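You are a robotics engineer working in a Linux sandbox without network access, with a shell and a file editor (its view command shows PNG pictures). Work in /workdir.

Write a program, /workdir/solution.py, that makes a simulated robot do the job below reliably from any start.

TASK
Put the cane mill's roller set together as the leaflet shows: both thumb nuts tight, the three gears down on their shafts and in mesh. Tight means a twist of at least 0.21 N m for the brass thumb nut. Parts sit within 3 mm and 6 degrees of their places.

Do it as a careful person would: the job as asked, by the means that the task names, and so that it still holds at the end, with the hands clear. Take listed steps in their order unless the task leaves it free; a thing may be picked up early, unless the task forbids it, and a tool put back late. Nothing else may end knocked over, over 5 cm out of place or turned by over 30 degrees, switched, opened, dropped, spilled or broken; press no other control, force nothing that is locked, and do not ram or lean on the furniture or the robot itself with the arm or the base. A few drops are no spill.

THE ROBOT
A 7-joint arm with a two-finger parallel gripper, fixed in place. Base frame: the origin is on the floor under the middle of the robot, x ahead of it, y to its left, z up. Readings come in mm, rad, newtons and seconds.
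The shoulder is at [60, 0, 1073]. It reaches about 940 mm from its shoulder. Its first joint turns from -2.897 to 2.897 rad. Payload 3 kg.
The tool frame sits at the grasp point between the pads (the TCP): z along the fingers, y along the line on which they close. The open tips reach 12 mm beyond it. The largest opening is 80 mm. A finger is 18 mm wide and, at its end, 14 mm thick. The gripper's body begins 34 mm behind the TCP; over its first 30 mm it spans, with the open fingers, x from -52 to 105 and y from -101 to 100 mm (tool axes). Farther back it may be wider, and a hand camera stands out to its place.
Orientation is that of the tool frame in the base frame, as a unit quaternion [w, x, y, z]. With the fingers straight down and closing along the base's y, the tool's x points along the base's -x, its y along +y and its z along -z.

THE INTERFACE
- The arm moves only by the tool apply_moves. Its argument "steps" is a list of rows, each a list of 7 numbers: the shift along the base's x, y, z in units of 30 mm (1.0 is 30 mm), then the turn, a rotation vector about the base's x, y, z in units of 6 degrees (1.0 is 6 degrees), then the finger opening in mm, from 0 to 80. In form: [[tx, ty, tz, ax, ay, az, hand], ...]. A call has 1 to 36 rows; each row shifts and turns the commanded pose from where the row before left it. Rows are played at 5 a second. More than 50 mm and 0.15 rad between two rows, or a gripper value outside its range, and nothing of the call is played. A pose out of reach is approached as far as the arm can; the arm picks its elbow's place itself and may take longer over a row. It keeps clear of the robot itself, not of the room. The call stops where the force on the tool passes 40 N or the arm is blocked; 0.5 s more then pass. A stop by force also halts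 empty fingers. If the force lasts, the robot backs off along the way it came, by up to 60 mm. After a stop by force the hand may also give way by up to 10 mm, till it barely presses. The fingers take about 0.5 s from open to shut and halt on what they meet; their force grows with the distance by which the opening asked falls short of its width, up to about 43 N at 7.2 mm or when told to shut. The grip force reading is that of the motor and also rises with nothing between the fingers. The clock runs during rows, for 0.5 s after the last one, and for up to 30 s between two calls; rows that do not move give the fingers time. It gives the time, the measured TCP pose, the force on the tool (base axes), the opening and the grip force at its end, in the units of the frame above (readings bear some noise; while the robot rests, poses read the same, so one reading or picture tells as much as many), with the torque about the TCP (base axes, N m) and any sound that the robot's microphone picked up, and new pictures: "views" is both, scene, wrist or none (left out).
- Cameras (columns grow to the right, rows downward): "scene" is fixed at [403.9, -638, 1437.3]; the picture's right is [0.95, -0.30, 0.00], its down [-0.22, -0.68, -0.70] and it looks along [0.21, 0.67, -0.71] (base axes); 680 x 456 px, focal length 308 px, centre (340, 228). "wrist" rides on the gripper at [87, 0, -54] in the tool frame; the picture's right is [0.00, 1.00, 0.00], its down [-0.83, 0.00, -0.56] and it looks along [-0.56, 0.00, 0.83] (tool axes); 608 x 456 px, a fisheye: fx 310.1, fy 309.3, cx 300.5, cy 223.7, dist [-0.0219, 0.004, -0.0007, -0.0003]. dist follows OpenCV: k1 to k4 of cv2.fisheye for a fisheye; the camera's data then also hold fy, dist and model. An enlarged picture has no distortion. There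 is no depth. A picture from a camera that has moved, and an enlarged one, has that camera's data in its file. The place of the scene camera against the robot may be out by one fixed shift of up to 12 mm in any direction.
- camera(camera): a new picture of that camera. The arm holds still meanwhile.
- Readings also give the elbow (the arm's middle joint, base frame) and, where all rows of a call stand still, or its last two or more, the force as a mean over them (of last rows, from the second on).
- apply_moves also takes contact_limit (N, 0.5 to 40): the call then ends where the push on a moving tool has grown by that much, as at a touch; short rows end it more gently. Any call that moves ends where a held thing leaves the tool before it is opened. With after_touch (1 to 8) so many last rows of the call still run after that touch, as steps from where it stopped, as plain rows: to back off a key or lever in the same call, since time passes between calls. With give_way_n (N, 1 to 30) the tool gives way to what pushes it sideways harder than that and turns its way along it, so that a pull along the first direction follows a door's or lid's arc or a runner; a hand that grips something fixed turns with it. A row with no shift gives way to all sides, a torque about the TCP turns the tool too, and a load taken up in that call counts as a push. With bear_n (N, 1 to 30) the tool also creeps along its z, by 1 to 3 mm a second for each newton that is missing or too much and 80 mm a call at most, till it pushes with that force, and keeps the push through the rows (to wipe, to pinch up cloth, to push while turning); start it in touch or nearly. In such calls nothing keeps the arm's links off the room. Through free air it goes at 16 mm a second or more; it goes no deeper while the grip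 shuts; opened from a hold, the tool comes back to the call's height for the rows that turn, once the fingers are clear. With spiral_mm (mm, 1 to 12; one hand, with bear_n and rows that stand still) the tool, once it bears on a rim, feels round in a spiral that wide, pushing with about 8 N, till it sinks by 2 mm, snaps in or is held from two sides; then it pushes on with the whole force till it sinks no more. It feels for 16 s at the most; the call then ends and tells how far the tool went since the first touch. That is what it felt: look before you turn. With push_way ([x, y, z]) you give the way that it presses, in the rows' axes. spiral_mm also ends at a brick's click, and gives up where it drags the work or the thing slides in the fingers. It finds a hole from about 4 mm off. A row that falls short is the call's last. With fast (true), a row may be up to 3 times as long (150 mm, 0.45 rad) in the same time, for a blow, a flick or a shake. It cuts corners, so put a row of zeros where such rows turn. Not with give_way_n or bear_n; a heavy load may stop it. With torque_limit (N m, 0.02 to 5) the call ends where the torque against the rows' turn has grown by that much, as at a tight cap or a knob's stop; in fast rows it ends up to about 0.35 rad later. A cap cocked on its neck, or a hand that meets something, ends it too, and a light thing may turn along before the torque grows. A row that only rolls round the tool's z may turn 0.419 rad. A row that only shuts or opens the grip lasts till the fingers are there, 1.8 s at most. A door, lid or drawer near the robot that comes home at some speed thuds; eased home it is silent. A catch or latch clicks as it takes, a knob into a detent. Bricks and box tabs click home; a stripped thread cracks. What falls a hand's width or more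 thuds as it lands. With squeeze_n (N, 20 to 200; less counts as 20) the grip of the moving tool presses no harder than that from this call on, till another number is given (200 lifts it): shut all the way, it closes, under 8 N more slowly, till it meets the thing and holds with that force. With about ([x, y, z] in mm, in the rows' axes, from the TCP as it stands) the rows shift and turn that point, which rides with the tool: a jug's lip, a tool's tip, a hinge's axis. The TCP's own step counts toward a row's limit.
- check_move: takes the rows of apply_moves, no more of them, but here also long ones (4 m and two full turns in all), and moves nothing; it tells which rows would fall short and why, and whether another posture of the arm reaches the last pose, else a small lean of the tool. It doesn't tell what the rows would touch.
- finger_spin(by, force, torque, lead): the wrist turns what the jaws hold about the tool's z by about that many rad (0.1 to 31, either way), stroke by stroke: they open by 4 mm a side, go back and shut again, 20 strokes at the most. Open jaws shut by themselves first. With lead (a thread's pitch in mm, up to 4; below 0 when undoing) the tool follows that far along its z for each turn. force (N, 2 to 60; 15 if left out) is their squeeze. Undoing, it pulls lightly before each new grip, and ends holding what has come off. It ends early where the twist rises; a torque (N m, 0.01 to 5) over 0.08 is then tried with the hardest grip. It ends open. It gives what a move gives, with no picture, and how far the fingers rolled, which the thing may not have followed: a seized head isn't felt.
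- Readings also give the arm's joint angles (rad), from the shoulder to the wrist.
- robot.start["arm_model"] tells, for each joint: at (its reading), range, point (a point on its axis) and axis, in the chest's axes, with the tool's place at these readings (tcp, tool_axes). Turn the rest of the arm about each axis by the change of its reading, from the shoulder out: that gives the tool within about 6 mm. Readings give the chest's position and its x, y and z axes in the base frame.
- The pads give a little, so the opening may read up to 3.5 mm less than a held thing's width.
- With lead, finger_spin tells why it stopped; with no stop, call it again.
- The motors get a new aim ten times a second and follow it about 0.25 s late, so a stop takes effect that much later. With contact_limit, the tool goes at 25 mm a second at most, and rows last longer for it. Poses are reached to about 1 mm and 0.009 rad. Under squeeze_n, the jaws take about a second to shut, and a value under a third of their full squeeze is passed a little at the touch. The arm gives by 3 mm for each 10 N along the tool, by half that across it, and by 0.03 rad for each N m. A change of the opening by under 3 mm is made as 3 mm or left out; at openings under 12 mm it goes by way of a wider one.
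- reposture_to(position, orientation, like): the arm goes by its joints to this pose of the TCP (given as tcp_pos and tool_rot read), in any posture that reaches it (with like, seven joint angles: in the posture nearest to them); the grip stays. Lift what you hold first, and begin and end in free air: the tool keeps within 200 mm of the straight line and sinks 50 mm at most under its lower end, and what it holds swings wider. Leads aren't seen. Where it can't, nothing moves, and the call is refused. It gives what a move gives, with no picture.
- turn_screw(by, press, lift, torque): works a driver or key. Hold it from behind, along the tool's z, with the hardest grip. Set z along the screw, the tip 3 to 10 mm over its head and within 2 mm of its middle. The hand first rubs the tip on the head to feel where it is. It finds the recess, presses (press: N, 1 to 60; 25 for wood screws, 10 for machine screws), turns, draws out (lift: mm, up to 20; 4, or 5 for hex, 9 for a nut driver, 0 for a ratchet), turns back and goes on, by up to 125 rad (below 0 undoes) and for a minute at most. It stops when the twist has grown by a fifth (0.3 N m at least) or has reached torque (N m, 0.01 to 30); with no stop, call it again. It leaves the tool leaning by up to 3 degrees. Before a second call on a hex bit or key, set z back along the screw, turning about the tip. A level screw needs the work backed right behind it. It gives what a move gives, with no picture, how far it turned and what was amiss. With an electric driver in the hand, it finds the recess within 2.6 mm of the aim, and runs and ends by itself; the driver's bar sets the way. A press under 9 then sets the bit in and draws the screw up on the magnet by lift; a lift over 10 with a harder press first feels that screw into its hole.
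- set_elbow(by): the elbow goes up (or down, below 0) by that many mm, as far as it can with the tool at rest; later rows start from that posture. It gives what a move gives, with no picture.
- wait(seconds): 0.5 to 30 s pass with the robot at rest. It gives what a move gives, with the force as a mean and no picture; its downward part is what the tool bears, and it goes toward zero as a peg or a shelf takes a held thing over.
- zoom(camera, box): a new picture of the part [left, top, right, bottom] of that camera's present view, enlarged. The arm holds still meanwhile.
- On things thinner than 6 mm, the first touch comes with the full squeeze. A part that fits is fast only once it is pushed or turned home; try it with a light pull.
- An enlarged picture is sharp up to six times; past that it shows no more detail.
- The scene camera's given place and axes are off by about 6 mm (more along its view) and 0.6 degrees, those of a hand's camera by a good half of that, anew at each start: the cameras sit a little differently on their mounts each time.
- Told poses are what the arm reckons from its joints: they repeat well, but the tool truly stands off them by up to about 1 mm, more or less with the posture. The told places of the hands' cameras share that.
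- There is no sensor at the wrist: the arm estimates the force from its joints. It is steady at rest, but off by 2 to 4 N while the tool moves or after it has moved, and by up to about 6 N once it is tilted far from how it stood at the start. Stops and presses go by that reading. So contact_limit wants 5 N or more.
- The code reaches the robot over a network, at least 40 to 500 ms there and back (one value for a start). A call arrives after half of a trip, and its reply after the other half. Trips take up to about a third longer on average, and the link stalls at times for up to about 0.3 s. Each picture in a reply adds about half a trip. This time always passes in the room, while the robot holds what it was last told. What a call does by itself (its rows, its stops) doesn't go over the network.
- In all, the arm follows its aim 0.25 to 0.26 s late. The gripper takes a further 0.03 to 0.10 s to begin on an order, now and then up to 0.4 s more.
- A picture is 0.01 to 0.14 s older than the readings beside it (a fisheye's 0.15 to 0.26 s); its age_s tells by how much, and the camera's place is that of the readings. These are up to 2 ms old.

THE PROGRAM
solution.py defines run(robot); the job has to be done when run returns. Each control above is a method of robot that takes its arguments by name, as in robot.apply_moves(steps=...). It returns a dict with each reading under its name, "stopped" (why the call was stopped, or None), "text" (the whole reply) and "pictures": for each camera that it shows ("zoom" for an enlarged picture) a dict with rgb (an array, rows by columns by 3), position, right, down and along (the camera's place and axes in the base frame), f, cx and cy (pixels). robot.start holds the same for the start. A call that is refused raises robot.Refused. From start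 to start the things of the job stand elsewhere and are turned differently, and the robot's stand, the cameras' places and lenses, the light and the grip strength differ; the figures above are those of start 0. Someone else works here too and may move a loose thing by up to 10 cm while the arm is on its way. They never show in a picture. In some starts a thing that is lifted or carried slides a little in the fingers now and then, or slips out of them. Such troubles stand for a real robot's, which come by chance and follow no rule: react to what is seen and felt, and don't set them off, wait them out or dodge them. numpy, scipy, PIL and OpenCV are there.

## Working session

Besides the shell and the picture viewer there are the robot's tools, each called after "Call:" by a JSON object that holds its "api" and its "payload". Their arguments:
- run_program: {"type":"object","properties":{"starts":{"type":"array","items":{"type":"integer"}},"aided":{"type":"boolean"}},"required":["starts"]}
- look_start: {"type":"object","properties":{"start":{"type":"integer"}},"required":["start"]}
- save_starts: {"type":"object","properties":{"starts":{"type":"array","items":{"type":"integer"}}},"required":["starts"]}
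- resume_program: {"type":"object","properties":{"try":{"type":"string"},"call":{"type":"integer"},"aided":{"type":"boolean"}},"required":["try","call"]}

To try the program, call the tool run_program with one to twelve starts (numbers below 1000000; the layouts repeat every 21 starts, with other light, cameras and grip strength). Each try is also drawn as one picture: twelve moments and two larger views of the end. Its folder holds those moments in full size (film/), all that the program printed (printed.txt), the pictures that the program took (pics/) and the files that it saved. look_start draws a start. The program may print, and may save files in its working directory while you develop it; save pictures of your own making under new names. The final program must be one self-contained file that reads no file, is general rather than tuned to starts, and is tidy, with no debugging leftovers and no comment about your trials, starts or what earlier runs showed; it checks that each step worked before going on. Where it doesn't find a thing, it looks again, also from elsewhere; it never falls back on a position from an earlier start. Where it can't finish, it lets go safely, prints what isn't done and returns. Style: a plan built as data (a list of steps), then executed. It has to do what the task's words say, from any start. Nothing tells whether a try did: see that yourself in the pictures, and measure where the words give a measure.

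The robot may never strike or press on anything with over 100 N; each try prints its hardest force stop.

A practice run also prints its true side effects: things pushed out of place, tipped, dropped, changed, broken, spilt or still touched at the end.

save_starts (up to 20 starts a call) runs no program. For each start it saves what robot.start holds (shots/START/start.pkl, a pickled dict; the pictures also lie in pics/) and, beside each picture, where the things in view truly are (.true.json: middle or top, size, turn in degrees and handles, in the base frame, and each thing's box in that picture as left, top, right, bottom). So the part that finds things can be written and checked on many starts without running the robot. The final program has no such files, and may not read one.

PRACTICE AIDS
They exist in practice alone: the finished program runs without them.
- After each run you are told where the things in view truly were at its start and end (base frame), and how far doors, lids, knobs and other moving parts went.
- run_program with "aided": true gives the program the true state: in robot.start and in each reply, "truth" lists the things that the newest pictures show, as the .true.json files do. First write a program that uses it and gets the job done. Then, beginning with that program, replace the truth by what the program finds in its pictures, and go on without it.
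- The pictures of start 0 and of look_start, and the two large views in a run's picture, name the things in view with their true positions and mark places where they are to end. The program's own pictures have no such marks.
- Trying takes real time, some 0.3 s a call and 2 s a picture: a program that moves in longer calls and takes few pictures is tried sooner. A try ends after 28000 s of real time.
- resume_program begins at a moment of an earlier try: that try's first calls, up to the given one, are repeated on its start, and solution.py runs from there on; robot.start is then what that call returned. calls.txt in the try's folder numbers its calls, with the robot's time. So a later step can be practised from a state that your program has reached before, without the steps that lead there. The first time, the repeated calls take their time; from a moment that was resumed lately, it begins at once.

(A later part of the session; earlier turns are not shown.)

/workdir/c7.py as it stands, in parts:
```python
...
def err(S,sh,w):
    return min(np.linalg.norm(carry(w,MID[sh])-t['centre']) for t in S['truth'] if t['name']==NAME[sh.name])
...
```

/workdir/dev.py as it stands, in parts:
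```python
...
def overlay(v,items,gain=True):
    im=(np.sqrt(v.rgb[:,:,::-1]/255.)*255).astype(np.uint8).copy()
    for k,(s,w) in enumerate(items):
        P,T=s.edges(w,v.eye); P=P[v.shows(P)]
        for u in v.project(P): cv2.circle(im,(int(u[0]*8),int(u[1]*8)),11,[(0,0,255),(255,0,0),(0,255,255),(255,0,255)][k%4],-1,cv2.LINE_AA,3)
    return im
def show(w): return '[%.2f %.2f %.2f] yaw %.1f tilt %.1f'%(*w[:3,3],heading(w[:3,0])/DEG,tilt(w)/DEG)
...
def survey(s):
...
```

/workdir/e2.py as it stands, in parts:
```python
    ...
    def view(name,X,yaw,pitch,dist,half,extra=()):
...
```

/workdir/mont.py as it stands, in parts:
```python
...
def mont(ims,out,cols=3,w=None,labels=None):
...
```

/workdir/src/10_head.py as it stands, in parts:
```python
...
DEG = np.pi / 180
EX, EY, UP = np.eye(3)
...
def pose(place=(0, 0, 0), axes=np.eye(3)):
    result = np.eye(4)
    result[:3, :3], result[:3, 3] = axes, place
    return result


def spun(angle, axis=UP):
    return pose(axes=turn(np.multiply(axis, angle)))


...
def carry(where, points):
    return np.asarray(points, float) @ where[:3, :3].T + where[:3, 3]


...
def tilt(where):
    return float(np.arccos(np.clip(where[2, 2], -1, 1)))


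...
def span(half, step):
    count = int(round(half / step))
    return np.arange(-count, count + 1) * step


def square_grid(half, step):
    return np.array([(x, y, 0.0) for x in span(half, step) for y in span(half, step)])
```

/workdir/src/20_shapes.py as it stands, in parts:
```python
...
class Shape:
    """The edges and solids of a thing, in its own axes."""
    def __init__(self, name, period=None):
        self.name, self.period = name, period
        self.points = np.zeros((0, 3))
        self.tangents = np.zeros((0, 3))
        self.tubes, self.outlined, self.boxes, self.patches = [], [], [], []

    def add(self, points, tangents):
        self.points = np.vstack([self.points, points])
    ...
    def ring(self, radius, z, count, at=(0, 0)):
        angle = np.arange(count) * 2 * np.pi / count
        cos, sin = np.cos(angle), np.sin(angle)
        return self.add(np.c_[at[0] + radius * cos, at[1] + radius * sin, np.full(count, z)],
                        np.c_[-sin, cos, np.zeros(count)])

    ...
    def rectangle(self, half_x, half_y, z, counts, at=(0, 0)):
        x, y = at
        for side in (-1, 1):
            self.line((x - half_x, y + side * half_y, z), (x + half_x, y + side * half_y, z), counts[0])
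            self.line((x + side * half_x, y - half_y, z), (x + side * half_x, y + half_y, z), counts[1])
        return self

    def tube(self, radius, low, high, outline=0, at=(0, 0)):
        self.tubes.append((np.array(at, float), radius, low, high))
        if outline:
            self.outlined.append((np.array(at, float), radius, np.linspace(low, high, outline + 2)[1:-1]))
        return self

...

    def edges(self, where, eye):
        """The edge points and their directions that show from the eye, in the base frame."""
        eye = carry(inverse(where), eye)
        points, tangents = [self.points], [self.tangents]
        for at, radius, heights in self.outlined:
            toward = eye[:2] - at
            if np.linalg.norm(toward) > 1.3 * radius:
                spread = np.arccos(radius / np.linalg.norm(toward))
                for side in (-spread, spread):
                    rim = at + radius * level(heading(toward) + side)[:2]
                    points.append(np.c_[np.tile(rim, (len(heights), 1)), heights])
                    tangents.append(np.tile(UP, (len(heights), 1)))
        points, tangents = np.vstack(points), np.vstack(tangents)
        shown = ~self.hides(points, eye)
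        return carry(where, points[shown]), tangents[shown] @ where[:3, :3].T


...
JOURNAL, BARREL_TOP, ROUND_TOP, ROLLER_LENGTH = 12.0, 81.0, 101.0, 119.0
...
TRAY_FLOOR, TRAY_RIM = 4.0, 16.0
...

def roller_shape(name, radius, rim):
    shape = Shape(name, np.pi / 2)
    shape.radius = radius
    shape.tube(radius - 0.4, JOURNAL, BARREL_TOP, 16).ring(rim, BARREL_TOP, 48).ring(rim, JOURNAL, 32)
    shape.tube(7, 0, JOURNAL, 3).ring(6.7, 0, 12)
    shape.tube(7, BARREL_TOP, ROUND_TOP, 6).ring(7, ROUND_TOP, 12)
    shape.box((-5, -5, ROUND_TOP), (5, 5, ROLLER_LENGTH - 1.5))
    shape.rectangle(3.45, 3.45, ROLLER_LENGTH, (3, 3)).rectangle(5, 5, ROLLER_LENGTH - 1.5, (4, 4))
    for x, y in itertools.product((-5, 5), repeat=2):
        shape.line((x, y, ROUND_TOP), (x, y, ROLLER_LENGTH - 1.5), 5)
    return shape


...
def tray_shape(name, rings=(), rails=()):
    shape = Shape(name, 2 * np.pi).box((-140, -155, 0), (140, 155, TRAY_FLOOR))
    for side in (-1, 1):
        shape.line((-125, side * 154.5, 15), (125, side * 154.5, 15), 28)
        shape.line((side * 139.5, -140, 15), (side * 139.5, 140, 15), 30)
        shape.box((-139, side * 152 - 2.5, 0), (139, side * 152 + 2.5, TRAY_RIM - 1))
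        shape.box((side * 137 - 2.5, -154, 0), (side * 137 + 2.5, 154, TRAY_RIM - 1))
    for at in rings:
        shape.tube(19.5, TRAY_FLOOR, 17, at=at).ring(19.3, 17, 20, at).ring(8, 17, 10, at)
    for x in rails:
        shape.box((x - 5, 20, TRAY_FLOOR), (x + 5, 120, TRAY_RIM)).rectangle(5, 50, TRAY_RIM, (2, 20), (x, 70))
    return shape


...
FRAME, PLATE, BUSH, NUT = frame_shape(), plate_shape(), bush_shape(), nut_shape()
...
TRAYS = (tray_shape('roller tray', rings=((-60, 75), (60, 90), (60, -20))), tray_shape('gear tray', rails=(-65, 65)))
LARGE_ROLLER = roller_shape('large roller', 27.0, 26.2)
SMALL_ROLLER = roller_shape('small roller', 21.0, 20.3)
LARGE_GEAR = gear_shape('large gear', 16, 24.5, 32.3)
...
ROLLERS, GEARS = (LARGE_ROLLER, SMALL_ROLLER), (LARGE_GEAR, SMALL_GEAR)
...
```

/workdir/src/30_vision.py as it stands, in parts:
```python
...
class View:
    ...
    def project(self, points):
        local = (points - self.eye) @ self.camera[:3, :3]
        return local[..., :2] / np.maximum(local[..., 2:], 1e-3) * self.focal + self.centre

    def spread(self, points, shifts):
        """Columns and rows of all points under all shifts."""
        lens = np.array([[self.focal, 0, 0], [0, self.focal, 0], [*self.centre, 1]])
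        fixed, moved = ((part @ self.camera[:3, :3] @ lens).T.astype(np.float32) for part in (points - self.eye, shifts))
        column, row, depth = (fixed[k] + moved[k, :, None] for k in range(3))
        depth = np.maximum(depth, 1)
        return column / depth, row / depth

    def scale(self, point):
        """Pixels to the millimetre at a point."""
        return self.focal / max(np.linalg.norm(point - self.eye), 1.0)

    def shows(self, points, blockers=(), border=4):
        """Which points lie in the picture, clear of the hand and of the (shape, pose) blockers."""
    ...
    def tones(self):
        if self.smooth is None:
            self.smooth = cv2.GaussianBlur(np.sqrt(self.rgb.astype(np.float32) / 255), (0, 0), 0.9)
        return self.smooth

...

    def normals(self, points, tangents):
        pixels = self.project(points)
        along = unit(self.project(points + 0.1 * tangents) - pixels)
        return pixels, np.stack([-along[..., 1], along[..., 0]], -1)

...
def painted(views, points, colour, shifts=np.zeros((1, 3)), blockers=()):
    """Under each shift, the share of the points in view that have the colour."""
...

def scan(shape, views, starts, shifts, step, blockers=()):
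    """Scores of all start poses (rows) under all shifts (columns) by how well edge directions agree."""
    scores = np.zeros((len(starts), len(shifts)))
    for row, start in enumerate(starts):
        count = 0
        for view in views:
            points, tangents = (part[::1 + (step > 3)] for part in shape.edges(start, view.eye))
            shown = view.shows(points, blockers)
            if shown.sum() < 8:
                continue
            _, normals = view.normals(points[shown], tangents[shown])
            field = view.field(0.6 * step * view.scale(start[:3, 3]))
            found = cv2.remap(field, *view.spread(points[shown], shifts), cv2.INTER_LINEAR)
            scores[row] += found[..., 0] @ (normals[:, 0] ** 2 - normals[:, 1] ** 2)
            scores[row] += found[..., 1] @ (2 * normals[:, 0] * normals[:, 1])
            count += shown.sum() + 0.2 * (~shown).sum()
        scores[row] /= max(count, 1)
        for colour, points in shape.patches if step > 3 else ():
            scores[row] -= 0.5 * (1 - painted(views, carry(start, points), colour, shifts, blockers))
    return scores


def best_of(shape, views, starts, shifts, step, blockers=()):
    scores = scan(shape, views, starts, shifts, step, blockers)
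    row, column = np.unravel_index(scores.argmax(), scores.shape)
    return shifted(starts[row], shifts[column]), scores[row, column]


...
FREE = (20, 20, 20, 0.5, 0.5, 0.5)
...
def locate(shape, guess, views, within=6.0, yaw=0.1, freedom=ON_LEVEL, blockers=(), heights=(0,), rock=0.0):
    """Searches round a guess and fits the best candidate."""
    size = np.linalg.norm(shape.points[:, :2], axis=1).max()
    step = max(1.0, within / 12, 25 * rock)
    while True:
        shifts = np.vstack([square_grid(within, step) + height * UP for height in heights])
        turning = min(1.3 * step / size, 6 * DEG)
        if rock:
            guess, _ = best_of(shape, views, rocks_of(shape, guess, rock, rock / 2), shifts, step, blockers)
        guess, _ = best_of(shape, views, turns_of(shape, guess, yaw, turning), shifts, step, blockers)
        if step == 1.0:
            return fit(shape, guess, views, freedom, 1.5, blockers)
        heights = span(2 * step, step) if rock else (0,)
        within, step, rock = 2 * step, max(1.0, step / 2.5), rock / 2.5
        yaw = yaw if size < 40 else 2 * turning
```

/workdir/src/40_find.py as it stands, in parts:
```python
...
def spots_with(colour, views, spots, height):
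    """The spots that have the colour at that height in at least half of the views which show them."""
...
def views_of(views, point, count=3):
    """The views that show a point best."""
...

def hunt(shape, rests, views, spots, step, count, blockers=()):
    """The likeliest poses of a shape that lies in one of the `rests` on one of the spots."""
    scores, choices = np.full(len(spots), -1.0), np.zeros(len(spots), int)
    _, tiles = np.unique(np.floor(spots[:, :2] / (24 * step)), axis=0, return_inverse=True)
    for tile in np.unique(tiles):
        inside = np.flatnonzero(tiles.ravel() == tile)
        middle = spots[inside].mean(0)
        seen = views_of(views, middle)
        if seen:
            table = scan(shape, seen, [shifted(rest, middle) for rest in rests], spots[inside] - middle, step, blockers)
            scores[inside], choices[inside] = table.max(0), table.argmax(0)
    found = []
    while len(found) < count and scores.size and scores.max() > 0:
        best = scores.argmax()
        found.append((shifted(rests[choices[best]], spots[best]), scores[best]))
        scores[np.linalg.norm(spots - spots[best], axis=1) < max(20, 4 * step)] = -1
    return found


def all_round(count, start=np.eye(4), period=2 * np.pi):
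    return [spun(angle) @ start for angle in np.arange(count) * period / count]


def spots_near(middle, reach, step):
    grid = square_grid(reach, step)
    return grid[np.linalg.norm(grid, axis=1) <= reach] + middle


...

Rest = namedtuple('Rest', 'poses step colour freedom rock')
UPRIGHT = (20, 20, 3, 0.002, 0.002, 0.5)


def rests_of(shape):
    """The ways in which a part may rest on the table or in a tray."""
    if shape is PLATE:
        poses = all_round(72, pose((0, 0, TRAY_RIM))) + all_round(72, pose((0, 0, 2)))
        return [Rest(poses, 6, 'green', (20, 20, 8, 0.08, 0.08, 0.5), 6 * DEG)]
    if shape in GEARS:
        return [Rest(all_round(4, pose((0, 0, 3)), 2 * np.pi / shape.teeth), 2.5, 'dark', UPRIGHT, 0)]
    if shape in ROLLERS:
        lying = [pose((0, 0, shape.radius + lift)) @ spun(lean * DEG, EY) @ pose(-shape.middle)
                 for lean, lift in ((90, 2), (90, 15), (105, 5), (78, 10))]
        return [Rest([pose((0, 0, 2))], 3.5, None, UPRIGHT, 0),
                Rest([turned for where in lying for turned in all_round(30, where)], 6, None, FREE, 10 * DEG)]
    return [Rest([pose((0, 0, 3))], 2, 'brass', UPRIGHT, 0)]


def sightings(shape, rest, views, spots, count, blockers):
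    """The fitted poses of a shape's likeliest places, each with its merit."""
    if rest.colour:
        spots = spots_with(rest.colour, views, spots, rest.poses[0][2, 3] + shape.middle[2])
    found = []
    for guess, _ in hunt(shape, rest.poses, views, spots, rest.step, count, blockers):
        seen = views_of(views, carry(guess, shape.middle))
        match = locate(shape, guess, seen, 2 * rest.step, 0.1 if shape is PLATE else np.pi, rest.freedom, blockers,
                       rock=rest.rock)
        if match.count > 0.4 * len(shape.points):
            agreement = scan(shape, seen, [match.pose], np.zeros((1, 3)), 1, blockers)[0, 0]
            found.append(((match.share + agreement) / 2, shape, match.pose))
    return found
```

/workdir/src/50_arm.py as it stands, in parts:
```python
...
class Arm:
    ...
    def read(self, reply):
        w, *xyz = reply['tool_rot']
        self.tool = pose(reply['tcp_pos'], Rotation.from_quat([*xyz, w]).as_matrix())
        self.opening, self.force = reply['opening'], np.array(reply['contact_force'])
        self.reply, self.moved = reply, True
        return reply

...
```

View /workdir/v/m.png

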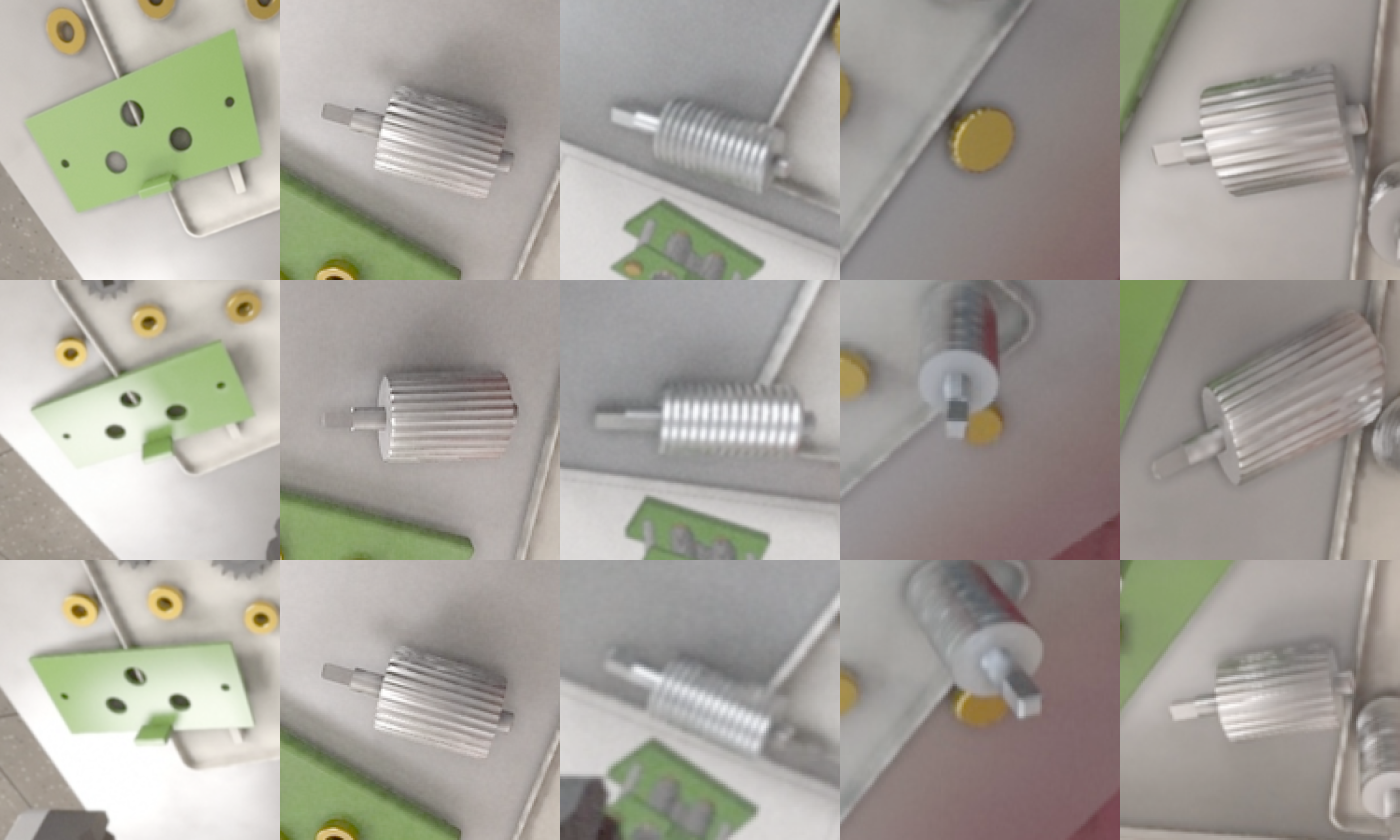

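```bash
cd /workdir; python3 - <<'E'
def sub(f,a,b):
    s=open(f).read(); assert s.count(a)==1,(f,a,s.count(a)); open(f,'w').write(s.replace(a,b))
sub('src/20_shapes.py','''        self.tubes, self.outlined, self.boxes, self.patches = [], [], [], []
''','''        self.tubes, self.outlined, self.boxes, self.patches = [], [], [], []
        self.grain = None
''')
sub('src/20_shapes.py','''    def edges(self, where, eye):''','''    def edges(self, where, eye, coarse=False):''')
sub('src/20_shapes.py','''        points, tangents = [self.points], [self.tangents]
''','''        parts = [self, self.grain] if coarse and self.grain else [self]
        points, tangents = [part.points for part in parts], [part.tangents for part in parts]
''')
sub('src/20_shapes.py','''def roller_shape(name, radius, rim):
    shape = Shape(name, np.pi / 2)
    shape.radius = radius
''','''def roller_shape(name, radius, rim, fluted):
    shape = Shape(name, np.pi / 2)
    shape.radius, shape.grain = radius, Shape('flutes' if fluted else 'grooves')
    for z in np.linspace(JOURNAL + 7, BARREL_TOP - 7, 8):
        shape.grain.ring(radius - 0.8, z, 13)
    if fluted:
        shape.grain.tangents[:] = UP
''')
sub('src/20_shapes.py',"27.0, 26.2)","27.0, 26.2, fluted=True)")
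sub('src/20_shapes.py',"21.0, 20.3)","21.0, 20.3, fluted=False)")
sub('src/30_vision.py',"shape.edges(start, view.eye))","shape.edges(start, view.eye, step > 2))")
sub('src/30_vision.py',"""        shifts = np.vstack([square_grid(within, step) + height * UP for height in heights])
""","""        heights = span(within, step) if rock else heights
        shifts = np.vstack([square_grid(within, step) + height * UP for height in heights])
""")
sub('src/30_vision.py',"""        heights = span(2 * step, step) if rock else (0,)
        within, step, rock = 2 * step, max(1.0, step / 2.5), rock / 2.5
""","""        within, step, heights, rock = 2 * step, max(1.0, step / 2.5), (0,), rock / 2.5
""")
sub('src/30_vision.py',"step = max(1.0, within / 12, 25 * rock)","step = max(1.0, within / (4 if rock else 12))")
sub('src/40_find.py',"def hunt(shape, rests, views, spots, step, count, blockers=()):","def hunt(shape, rests, views, spots, step, count, blockers=(), eyes=3):")
sub('src/40_find.py',"seen = views_of(views, middle)","seen = views_of(views, middle, eyes)")
s=open('src/40_find.py').read()
s=s[:s.index("Rest = namedtuple")]+'''Rest = namedtuple('Rest', 'poses step colour freedom rock')
UPRIGHT = (20, 20, 3, 0.002, 0.002, 0.5)


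def rests_of(shape):
    """The ways in which a part may rest on the table or in a tray."""
    if shape is PLATE:
        return [Rest(all_round(72, pose((0, 0, 12))), 5, 'green', (20, 20, 8, 0.08, 0.08, 0.5), 8 * DEG)]
    if shape in GEARS:
        return [Rest(all_round(4, pose((0, 0, 3)), 2 * np.pi / shape.teeth), 2.5, 'dark', UPRIGHT, 0)]
    if shape in ROLLERS:
        lying = pose((0, 0, shape.radius + 6)) @ spun(np.pi / 2, EY) @ pose(-shape.middle)
        return [Rest([pose((0, 0, 2))], 3.5, None, UPRIGHT, 0), Rest(all_round(36, lying), 4, None, FREE, 16 * DEG)]
    return [Rest([pose((0, 0, 3))], 2, 'brass', UPRIGHT, 0)]


def merit(shape, match, views, blockers):
    """How well a fitted pose explains the pictures, from 0 to 1."""
    if match.count < 0.3 * len(shape.points):
        return 0.0
    steps = (1, 2.5) if shape.grain else (1,)
    scores = [scan(shape, views, [match.pose], np.zeros((1, 3)), step, blockers)[0, 0] for step in steps]
    return float(match.share + np.mean(scores)) / 2


def sightings(shape, rest, views, spots, count, blockers):
    """The fitted poses of a shape's likeliest places, each with its merit."""
    if rest.colour:
        spots = spots_with(rest.colour, views, spots, carry(rest.poses[0], shape.middle)[2])
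    found = []
    for guess, _ in hunt(shape, rest.poses, views, spots, rest.step, count, blockers, 1 if rest.rock else 3):
        seen = views_of(views, carry(guess, shape.middle))
        match = locate(shape, guess, seen, 16 if rest.rock else 2 * rest.step, 0.1 if shape is PLATE else np.pi,
                       rest.freedom, blockers, rock=rest.rock)
        found.append((merit(shape, match, seen, blockers), shape, match.pose))
    return found
'''
open('src/40_find.py','w').write(s)
E
export OMP_NUM_THREADS=1 OPENBLAS_NUM_THREADS=1; python3 c9.py 0 1 3 4 9 13 > o1.txt & python3 c9.py 14 15 16 17 11 19 > o2.txt; wait; cat o1.txt o2.txt
```

```text
0  | bp 72 32 /27(36) | tn 67 64 /52(721) | bb 75 75 71 /48(602) | lg 60 /17(319) | sg 55 50 /24(87) | lr 54 /32(905) | sr 60 /21(688) 27
1  | bp 81 30 /27(21) | tn 73 59 /55(615) | bb 80 77 74 /50(626) | lg 51 /18(119) | sg 57 55 /27(86) | lr 45L /34(94) | sr 57 48 /27(74) 25
3  | bp 81 31 /30(37) | tn 69 62 /58(410) | bb 82 82 78 /52(412) | lg 63 /19(92) | sg 63 63 /36(83) | lr 51L /35(26) | sr 60 /39(255) 26
4  | bp 79 30 /26(37) | tn 72 61 /55(601) | bb 80 77 72 /50(608) | lg 66 /16(30) | sg 62 60 /36(87) | lr 58 /27(450) | sr 62L 56 /46(26) 25
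9  | bp 73 /26(36) | tn 65 58 /63(426) | bb 72 67 66 /58(634) | lg 51 /22(429) | sg 56 44 /26(314) | lr 47 /35(460) | sr 53 /27(302) 23
13  | bp 72 30 /28(35) | tn 69 65 /59(530) | bb 74 74 71 /45(686) | lg 58 /15(448) | sg 49 48 /28(87) | lr 57 /32(495) | sr 60 47L /26(135) 23
14  | bp  /33(4) | tn 71 71 /60(648) | bb 76 75 69 /48(705) | lg 59 /17(178) | sg 55 48 /18(138) | lr 48L /37(25) | sr 62 59 /28(120) 27
15  | bp 85 31 /31(36) | tn 69 68 /57(713) | bb 82 81 76 /55(653) | lg 71 /19(705) | sg 65 63 /36(83) | lr 55L /41(375) | sr 55L 54L /45(25) 24
16  | bp 83 /28(37) | tn 70 70 /59(548) | bb 80 79 78 /54(547) | lg 64 /16(254) | sg 62 56 /30(88) | lr 53L /35(24) | sr 59 58 /28(93) 23
17  | bp 69 31 /27(35) | tn 66 62 /54(745) | bb 74 70 68 /48(557) | lg 46 /19(885) | sg 43 42 /25(87) | lr 57 /36(465) | sr 67 /36(30) 21
11  | bp 82 34 /27(35) | tn 69 41 /59(612) | bb 78 76 75 /45(612) | lg 64 /17(406) | sg 57 56 /32(87) | lr 61 /31(337) | sr 64 61 /27(634) 24
19  | bp 82 27 /28(38) | tn 62 60 /56(691) | bb 80 79 75 /48(704) | lg 62 /54(163) | sg 59 53 /59(154) | lr 64 /31(383) | sr 68 63 /26(258) 22
```

```bash
cd /workdir; cat > c11.py <<'E'
from c7 import *
ims=[]
for s in (0,3,9,17):
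    S=survey(s); views=S['inner']+S['outer']; sh=SMALL_ROLLER; rest=rests_of(sh)[1]
    t=[t for t in S['truth'] if t['name']=='small mill roller' and t['tilt']>45][0]; c=np.array(t['centre'],float)
    spots=spots_near(np.r_[c[:2],740],200,4); G=hunt(sh,rest.poses,views,spots,4,5,[],1)
    print(s,[('%.2f %d'%(sc,err(S,sh,g))) for g,sc in G])
    g=min(G,key=lambda x:np.linalg.norm(carry(x[0],sh.middle)-c))[0]; seen=views_of(views,c); m=locate(sh,g,seen,16,np.pi,FREE,rock=rest.rock); print('   ',err(S,sh,m.pose),merit(sh,m,seen,[]),m.share,tilt(m.pose)/DEG,t['tilt'],[v.name for v in seen])
    for v in (seen*3)[:3]:
        u=v.project(c); h=int(90*v.scale(c)); im=cv2.getRectSubPix(overlay(v,[(sh,g),(sh,m.pose)]),(2*h,2*h),tuple(map(float,u))); ims.append(im)
S=survey(14); views=S['inner']+S['outer']; sh=PLATE; rest=rests_of(sh)[0]; t=[t for t in S['truth'] if t['name']=='bearing plate'][0]; c=np.array(t['centre'],float)
G=hunt(sh,rest.poses,views,spots_with('green',views,spots_near(np.r_[c[:2],740],200,5),27),5,3,[],1); print([('%.2f %d'%(sc,err(S,sh,g))) for g,sc in G]); g=G[0][0]; seen=views_of(views,c); m=locate(sh,g,seen,16,.1,rest.freedom,rock=rest.rock); print(show(m.pose),m.share)
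for v in seen:
    u=v.project(c); h=int(140*v.scale(c)); im=cv2.getRectSubPix(overlay(v,[(sh,g),(sh,m.pose)]),(2*h,2*h),tuple(map(float,u))); ims.append(im)
ims=[ims[3*(i%5)+i//5] for i in range(15)]
mont(ims,'v/m.png',5,280)
E
python3 c11.py
```

```text
0 ['0.22 191', '0.22 167', '0.21 85', '0.21 55', '0.21 158']
    90.76081033521612 0.23933403082297788 0.23829787234042554 115.77519905391446 106 ['19', '18']
3 ['0.20 95', '0.19 4', '0.17 194', '0.17 38', '0.17 52']
    2.4031407540108924 0.595175695102108 0.7275 105.12760768156033 105 ['18', '17', '2']
9 ['0.25 141', '0.23 163', '0.23 90', '0.22 128', '0.21 36']
    90.73835008403593 0.27119062283578177 0.3141592920353982 84.80157842733577 104 ['17', '16', '1']
17 ['0.26 29', '0.25 12', '0.22 53', '0.19 162', '0.19 62']
    6.746849503128543 0.4639887457722887 0.5476190476190477 91.3334510461715 90 ['21', '7']
['0.20 36', '0.17 35', '0.11 15']
[716.14 185.46 747.58] yaw -45.1 tilt 14.0 0.2720125786163522
```

View /workdir/v/m.png

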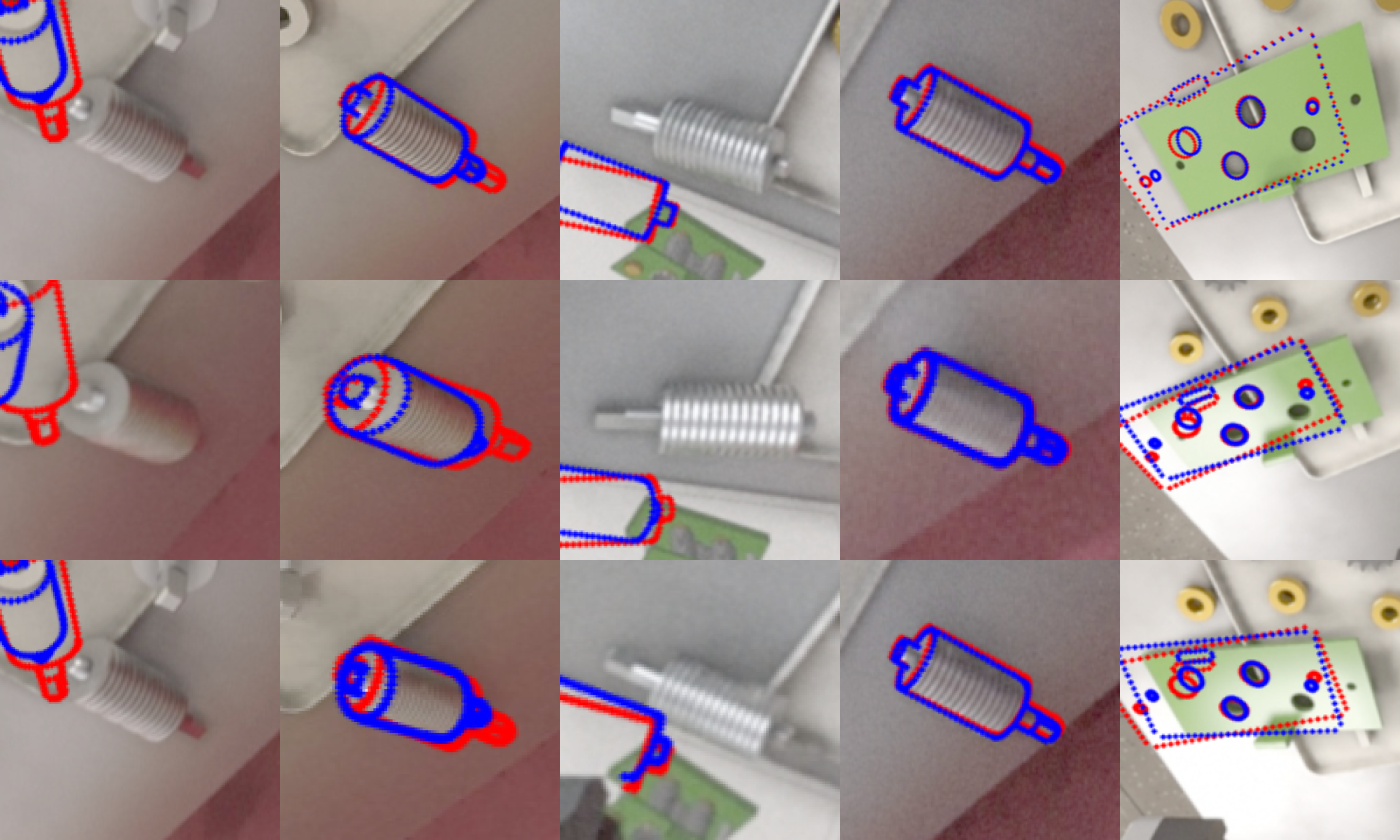

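```bash
cd /workdir; cat > c12.py <<'E'
from c7 import *
ims=[]
for s,vi in ((0,19),(3,18),(9,17),(17,21),(15,2),(1,None)):
    S=survey(s); v=S['all'][vi] if vi else S['outer'][3]
    g=v.tones().mean(2); g=g-cv2.GaussianBlur(g,(0,0),2.5)
    a,d=(cv2.Sobel(g,cv2.CV_32F,*w)/8 for w in((1,0),(0,1)))
    xx,yy,xy=cv2.split(cv2.GaussianBlur(np.dstack([a*a,d*d,a*d]),(0,0),2.0)); tot=xx+yy+.001**2
    f=cv2.GaussianBlur(np.dstack([(xx-yy)/tot,2*xy/tot]),(0,0),2)
    c=np.linalg.norm(f,axis=2); hsv=np.dstack([(np.arctan2(f[...,1],f[...,0])%(2*np.pi))/2/np.pi*180,c*0+255,c*255]).astype(np.uint8)
    ims+=[overlay(v,[]),cv2.cvtColor(hsv,cv2.COLOR_HSV2BGR)]
mont(ims,'v/m.png',4,350)
E
python3 c12.py
```

```text
(no output)
```

View /workdir/v/m.png

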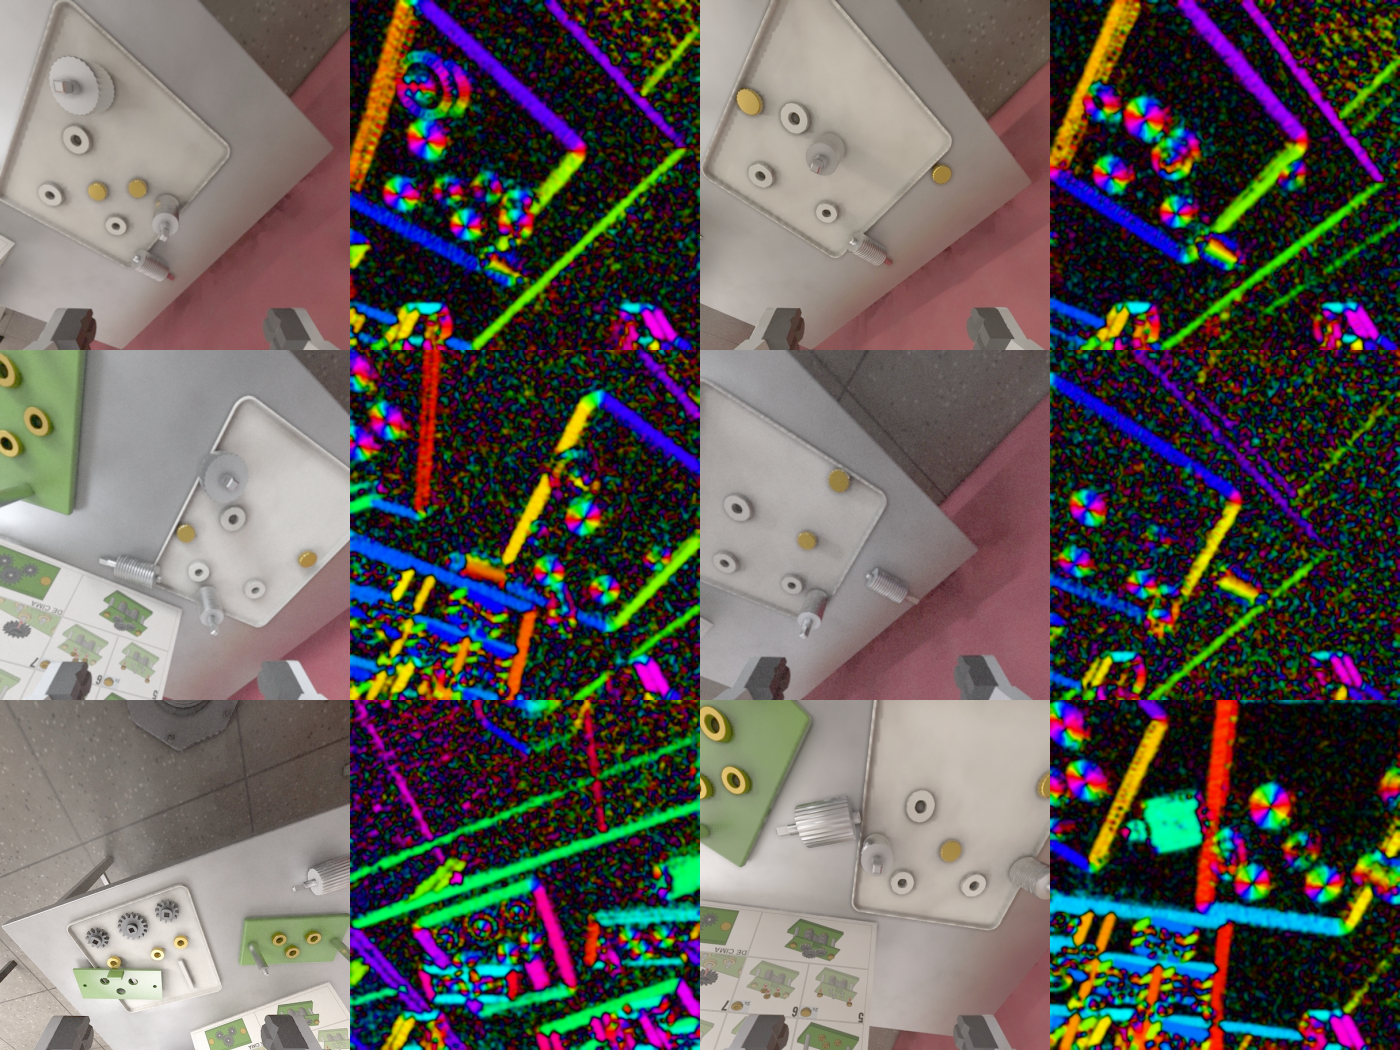

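```bash
cd /workdir; python3 - <<'E'
def sub(f,a,b):
    s=open(f).read(); assert s.count(a)==1,(f,a,s.count(a)); open(f,'w').write(s.replace(a,b))
sub('src/20_shapes.py','''    def edges(self, where, eye, coarse=False):''','''    def edges(self, where, eye):''')
sub('src/20_shapes.py','''        parts = [self, self.grain] if coarse and self.grain else [self]
        points, tangents = [part.points for part in parts], [part.tangents for part in parts]
''','''        points, tangents = [self.points], [self.tangents]
''')
sub('src/20_shapes.py',"Shape('flutes' if fluted else 'grooves')","Shape('barrel').tube(radius - 0.4, JOURNAL, BARREL_TOP)")
sub('src/20_shapes.py',"shape.grain.ring(radius - 0.8, z, 13)","shape.grain.ring(radius - 0.8, z, 15)")
sub('src/20_shapes.py',"""rectangle(5, 50, TRAY_RIM, (2, 20), (x, 70))
""","""rectangle(5, 50, TRAY_RIM, (2, 20), (x, 70))
    shape.grain = shape
""")
s=open('src/30_vision.py').read()
a=s.index('def scan('); b=s.index('def best_of')
s=s[:a]+'''def agreement(shape, views, start, shifts, step, blockers, of_grain=False):
    """Under each shift, how well the directions of the shape's edges agree with the pictures."""
    total, count = np.zeros(len(shifts)), 0
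    for view in views:
        points, tangents = (part[::1 + (step > 3)] for part in shape.edges(start, view.eye))
        shown = view.shows(points, blockers)
        if shown.sum() >= 8:
            _, normals = view.normals(points[shown], tangents[shown])
            field = view.grain() if of_grain else view.field(0.6 * step * view.scale(start[:3, 3]))
            found = cv2.remap(field, *view.spread(points[shown], shifts), cv2.INTER_LINEAR)
            total += found[..., 0] @ (normals[:, 0] ** 2 - normals[:, 1] ** 2)
            total += found[..., 1] @ (2 * normals[:, 0] * normals[:, 1])
            count += shown.sum() + 0.2 * (~shown).sum()
    return total / max(count, 1)


def scan(shape, views, starts, shifts, step, blockers=()):
    """Scores of all start poses (rows) under all shifts (columns)."""
    scores = np.zeros((len(starts), len(shifts)))
    for row, start in enumerate(starts):
        scores[row] = agreement(shape, views, start, shifts, step, blockers)
        if shape.grain and step > 2:
            scores[row] = 0.7 * scores[row] + 0.3 * agreement(shape.grain, views, start, shifts, step, blockers, True)
        for colour, points in shape.patches if step > 3 else ():
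            scores[row] -= 0.5 * (1 - painted(views, carry(start, points), colour, shifts, blockers))
    return scores


'''+s[b:]
s=s.replace('''    def normals(self''','''    def grain(self):
        """Like `field`, for the finest lines however faint."""
        if 'grain' not in self.fields:
            grey = self.tones().mean(2)
            grey = grey - cv2.GaussianBlur(grey, (0, 0), 2.5)
            across, down = (cv2.Sobel(grey, cv2.CV_32F, *way) / 8 for way in ((1, 0), (0, 1)))
            xx, yy, xy = cv2.split(cv2.GaussianBlur(np.dstack([across ** 2, down ** 2, across * down]), (0, 0), 2))
            self.fields['grain'] = cv2.GaussianBlur(np.dstack([xx - yy, 2 * xy]) / (xx + yy + 1e-6)[..., None], (0, 0), 2)
        return self.fields['grain']

    def normals(self''')
open('src/30_vision.py','w').write(s)
sub('src/40_find.py',"""        return [Rest(all_round(72, pose((0, 0, 12))), 5, 'green', (20, 20, 8, 0.08, 0.08, 0.5), 8 * DEG)]""",
"""        return [Rest(all_round(60, pose((0, 0, 12))), 8, 'green', (20, 20, 8, 0.08, 0.08, 0.5), 8 * DEG)]""")
sub('src/40_find.py',"""        lying = pose((0, 0, shape.radius + 6)) @ spun(np.pi / 2, EY) @ pose(-shape.middle)
        return [Rest([pose((0, 0, 2))], 3.5, None, UPRIGHT, 0), Rest(all_round(36, lying), 4, None, FREE, 16 * DEG)]
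""","""        lying = [pose((0, 0, shape.radius + 6)) @ spun(lean * DEG, EY) @ pose(-shape.middle) for lean in (88, 103)]
        return [Rest([pose((0, 0, 2))], 3.5, None, UPRIGHT, 0),
                Rest(all_round(30, lying[0]) + all_round(30, lying[1]), 4, None, FREE, 12 * DEG)]
""")
sub('src/40_find.py',"""        match = locate(shape, guess, seen, 16 if rest.rock else 2 * rest.step, 0.1 if shape is PLATE else np.pi,
                       rest.freedom, blockers, rock=rest.rock)
        found.append((merit(shape, match, seen, blockers), shape, match.pose))
""","""        for start in (guess, guess @ spun(np.pi)) if shape is PLATE else (guess,):
            match = locate(shape, start, seen, rest.step * (3.5 if rest.rock else 2), 0.1 if shape is PLATE else np.pi,
                           rest.freedom, blockers, rock=rest.rock)
            found.append((merit(shape, match, seen, blockers), shape, match.pose))
""")
sub('src/40_find.py',"1 if rest.rock else 3):","1 if rest.freedom is FREE else 3):")
E
export OMP_NUM_THREADS=1 OPENBLAS_NUM_THREADS=1; python3 c9.py 0 1 3 4 9 13 > o1.txt & python3 c9.py 14 15 16 17 11 19 > o2.txt; wait; cat o1.txt o2.txt | sed 's/| tn.*| lr/| lr/'
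```

```text
0  | bp 73 73 72 32 32 /29(36) | lr 54 /34(620) | sr 61 60L /27(828) 33
1  | bp 83 82 81 65 30 29 26 /35(28) | lr  /43(4) | sr 58 49 /24(64) 33
3  | bp 81 80 80 80 31 /32(4) | lr 54L /37(27) | sr 61L 61 /24(198) 37
4  | bp 80 79 79 78 30 30 30 /23(35) | lr 60 /31(273) | sr 63L 56 /49(26) 32
9  | bp 73 72 71 68 35 34 33 33 / | lr 48 /34(139) | sr 54 /40(133) 34
13  | bp 71 70 69 30 30 29 / | lr 58 /34(476) | sr 62 48L /27(488) 32
14  | bp 81 81 35 /28(9) | lr 49L /38(27) | sr 64 59 /28(120) 32
15  | bp 85 85 82 36 34 31 / | lr 58L 58L /45(25) | sr 59L 57L 57L /40(26) 31
16  | bp 83 83 81 /37(4) | lr 55L /38(24) | sr 60 60 /36(87) 33
17  | bp 69 69 68 /33(4) | lr 57 /31(459) | sr 68 50L /38(29) 28
11  | bp 83 83 82 33 33 33 / | lr 61 /32(410) | sr 66 62 /31(638) 33
19  | bp 82 82 82 31 /29(4) | lr 65 /39(658) | sr 70 65 /32(165) 31
```

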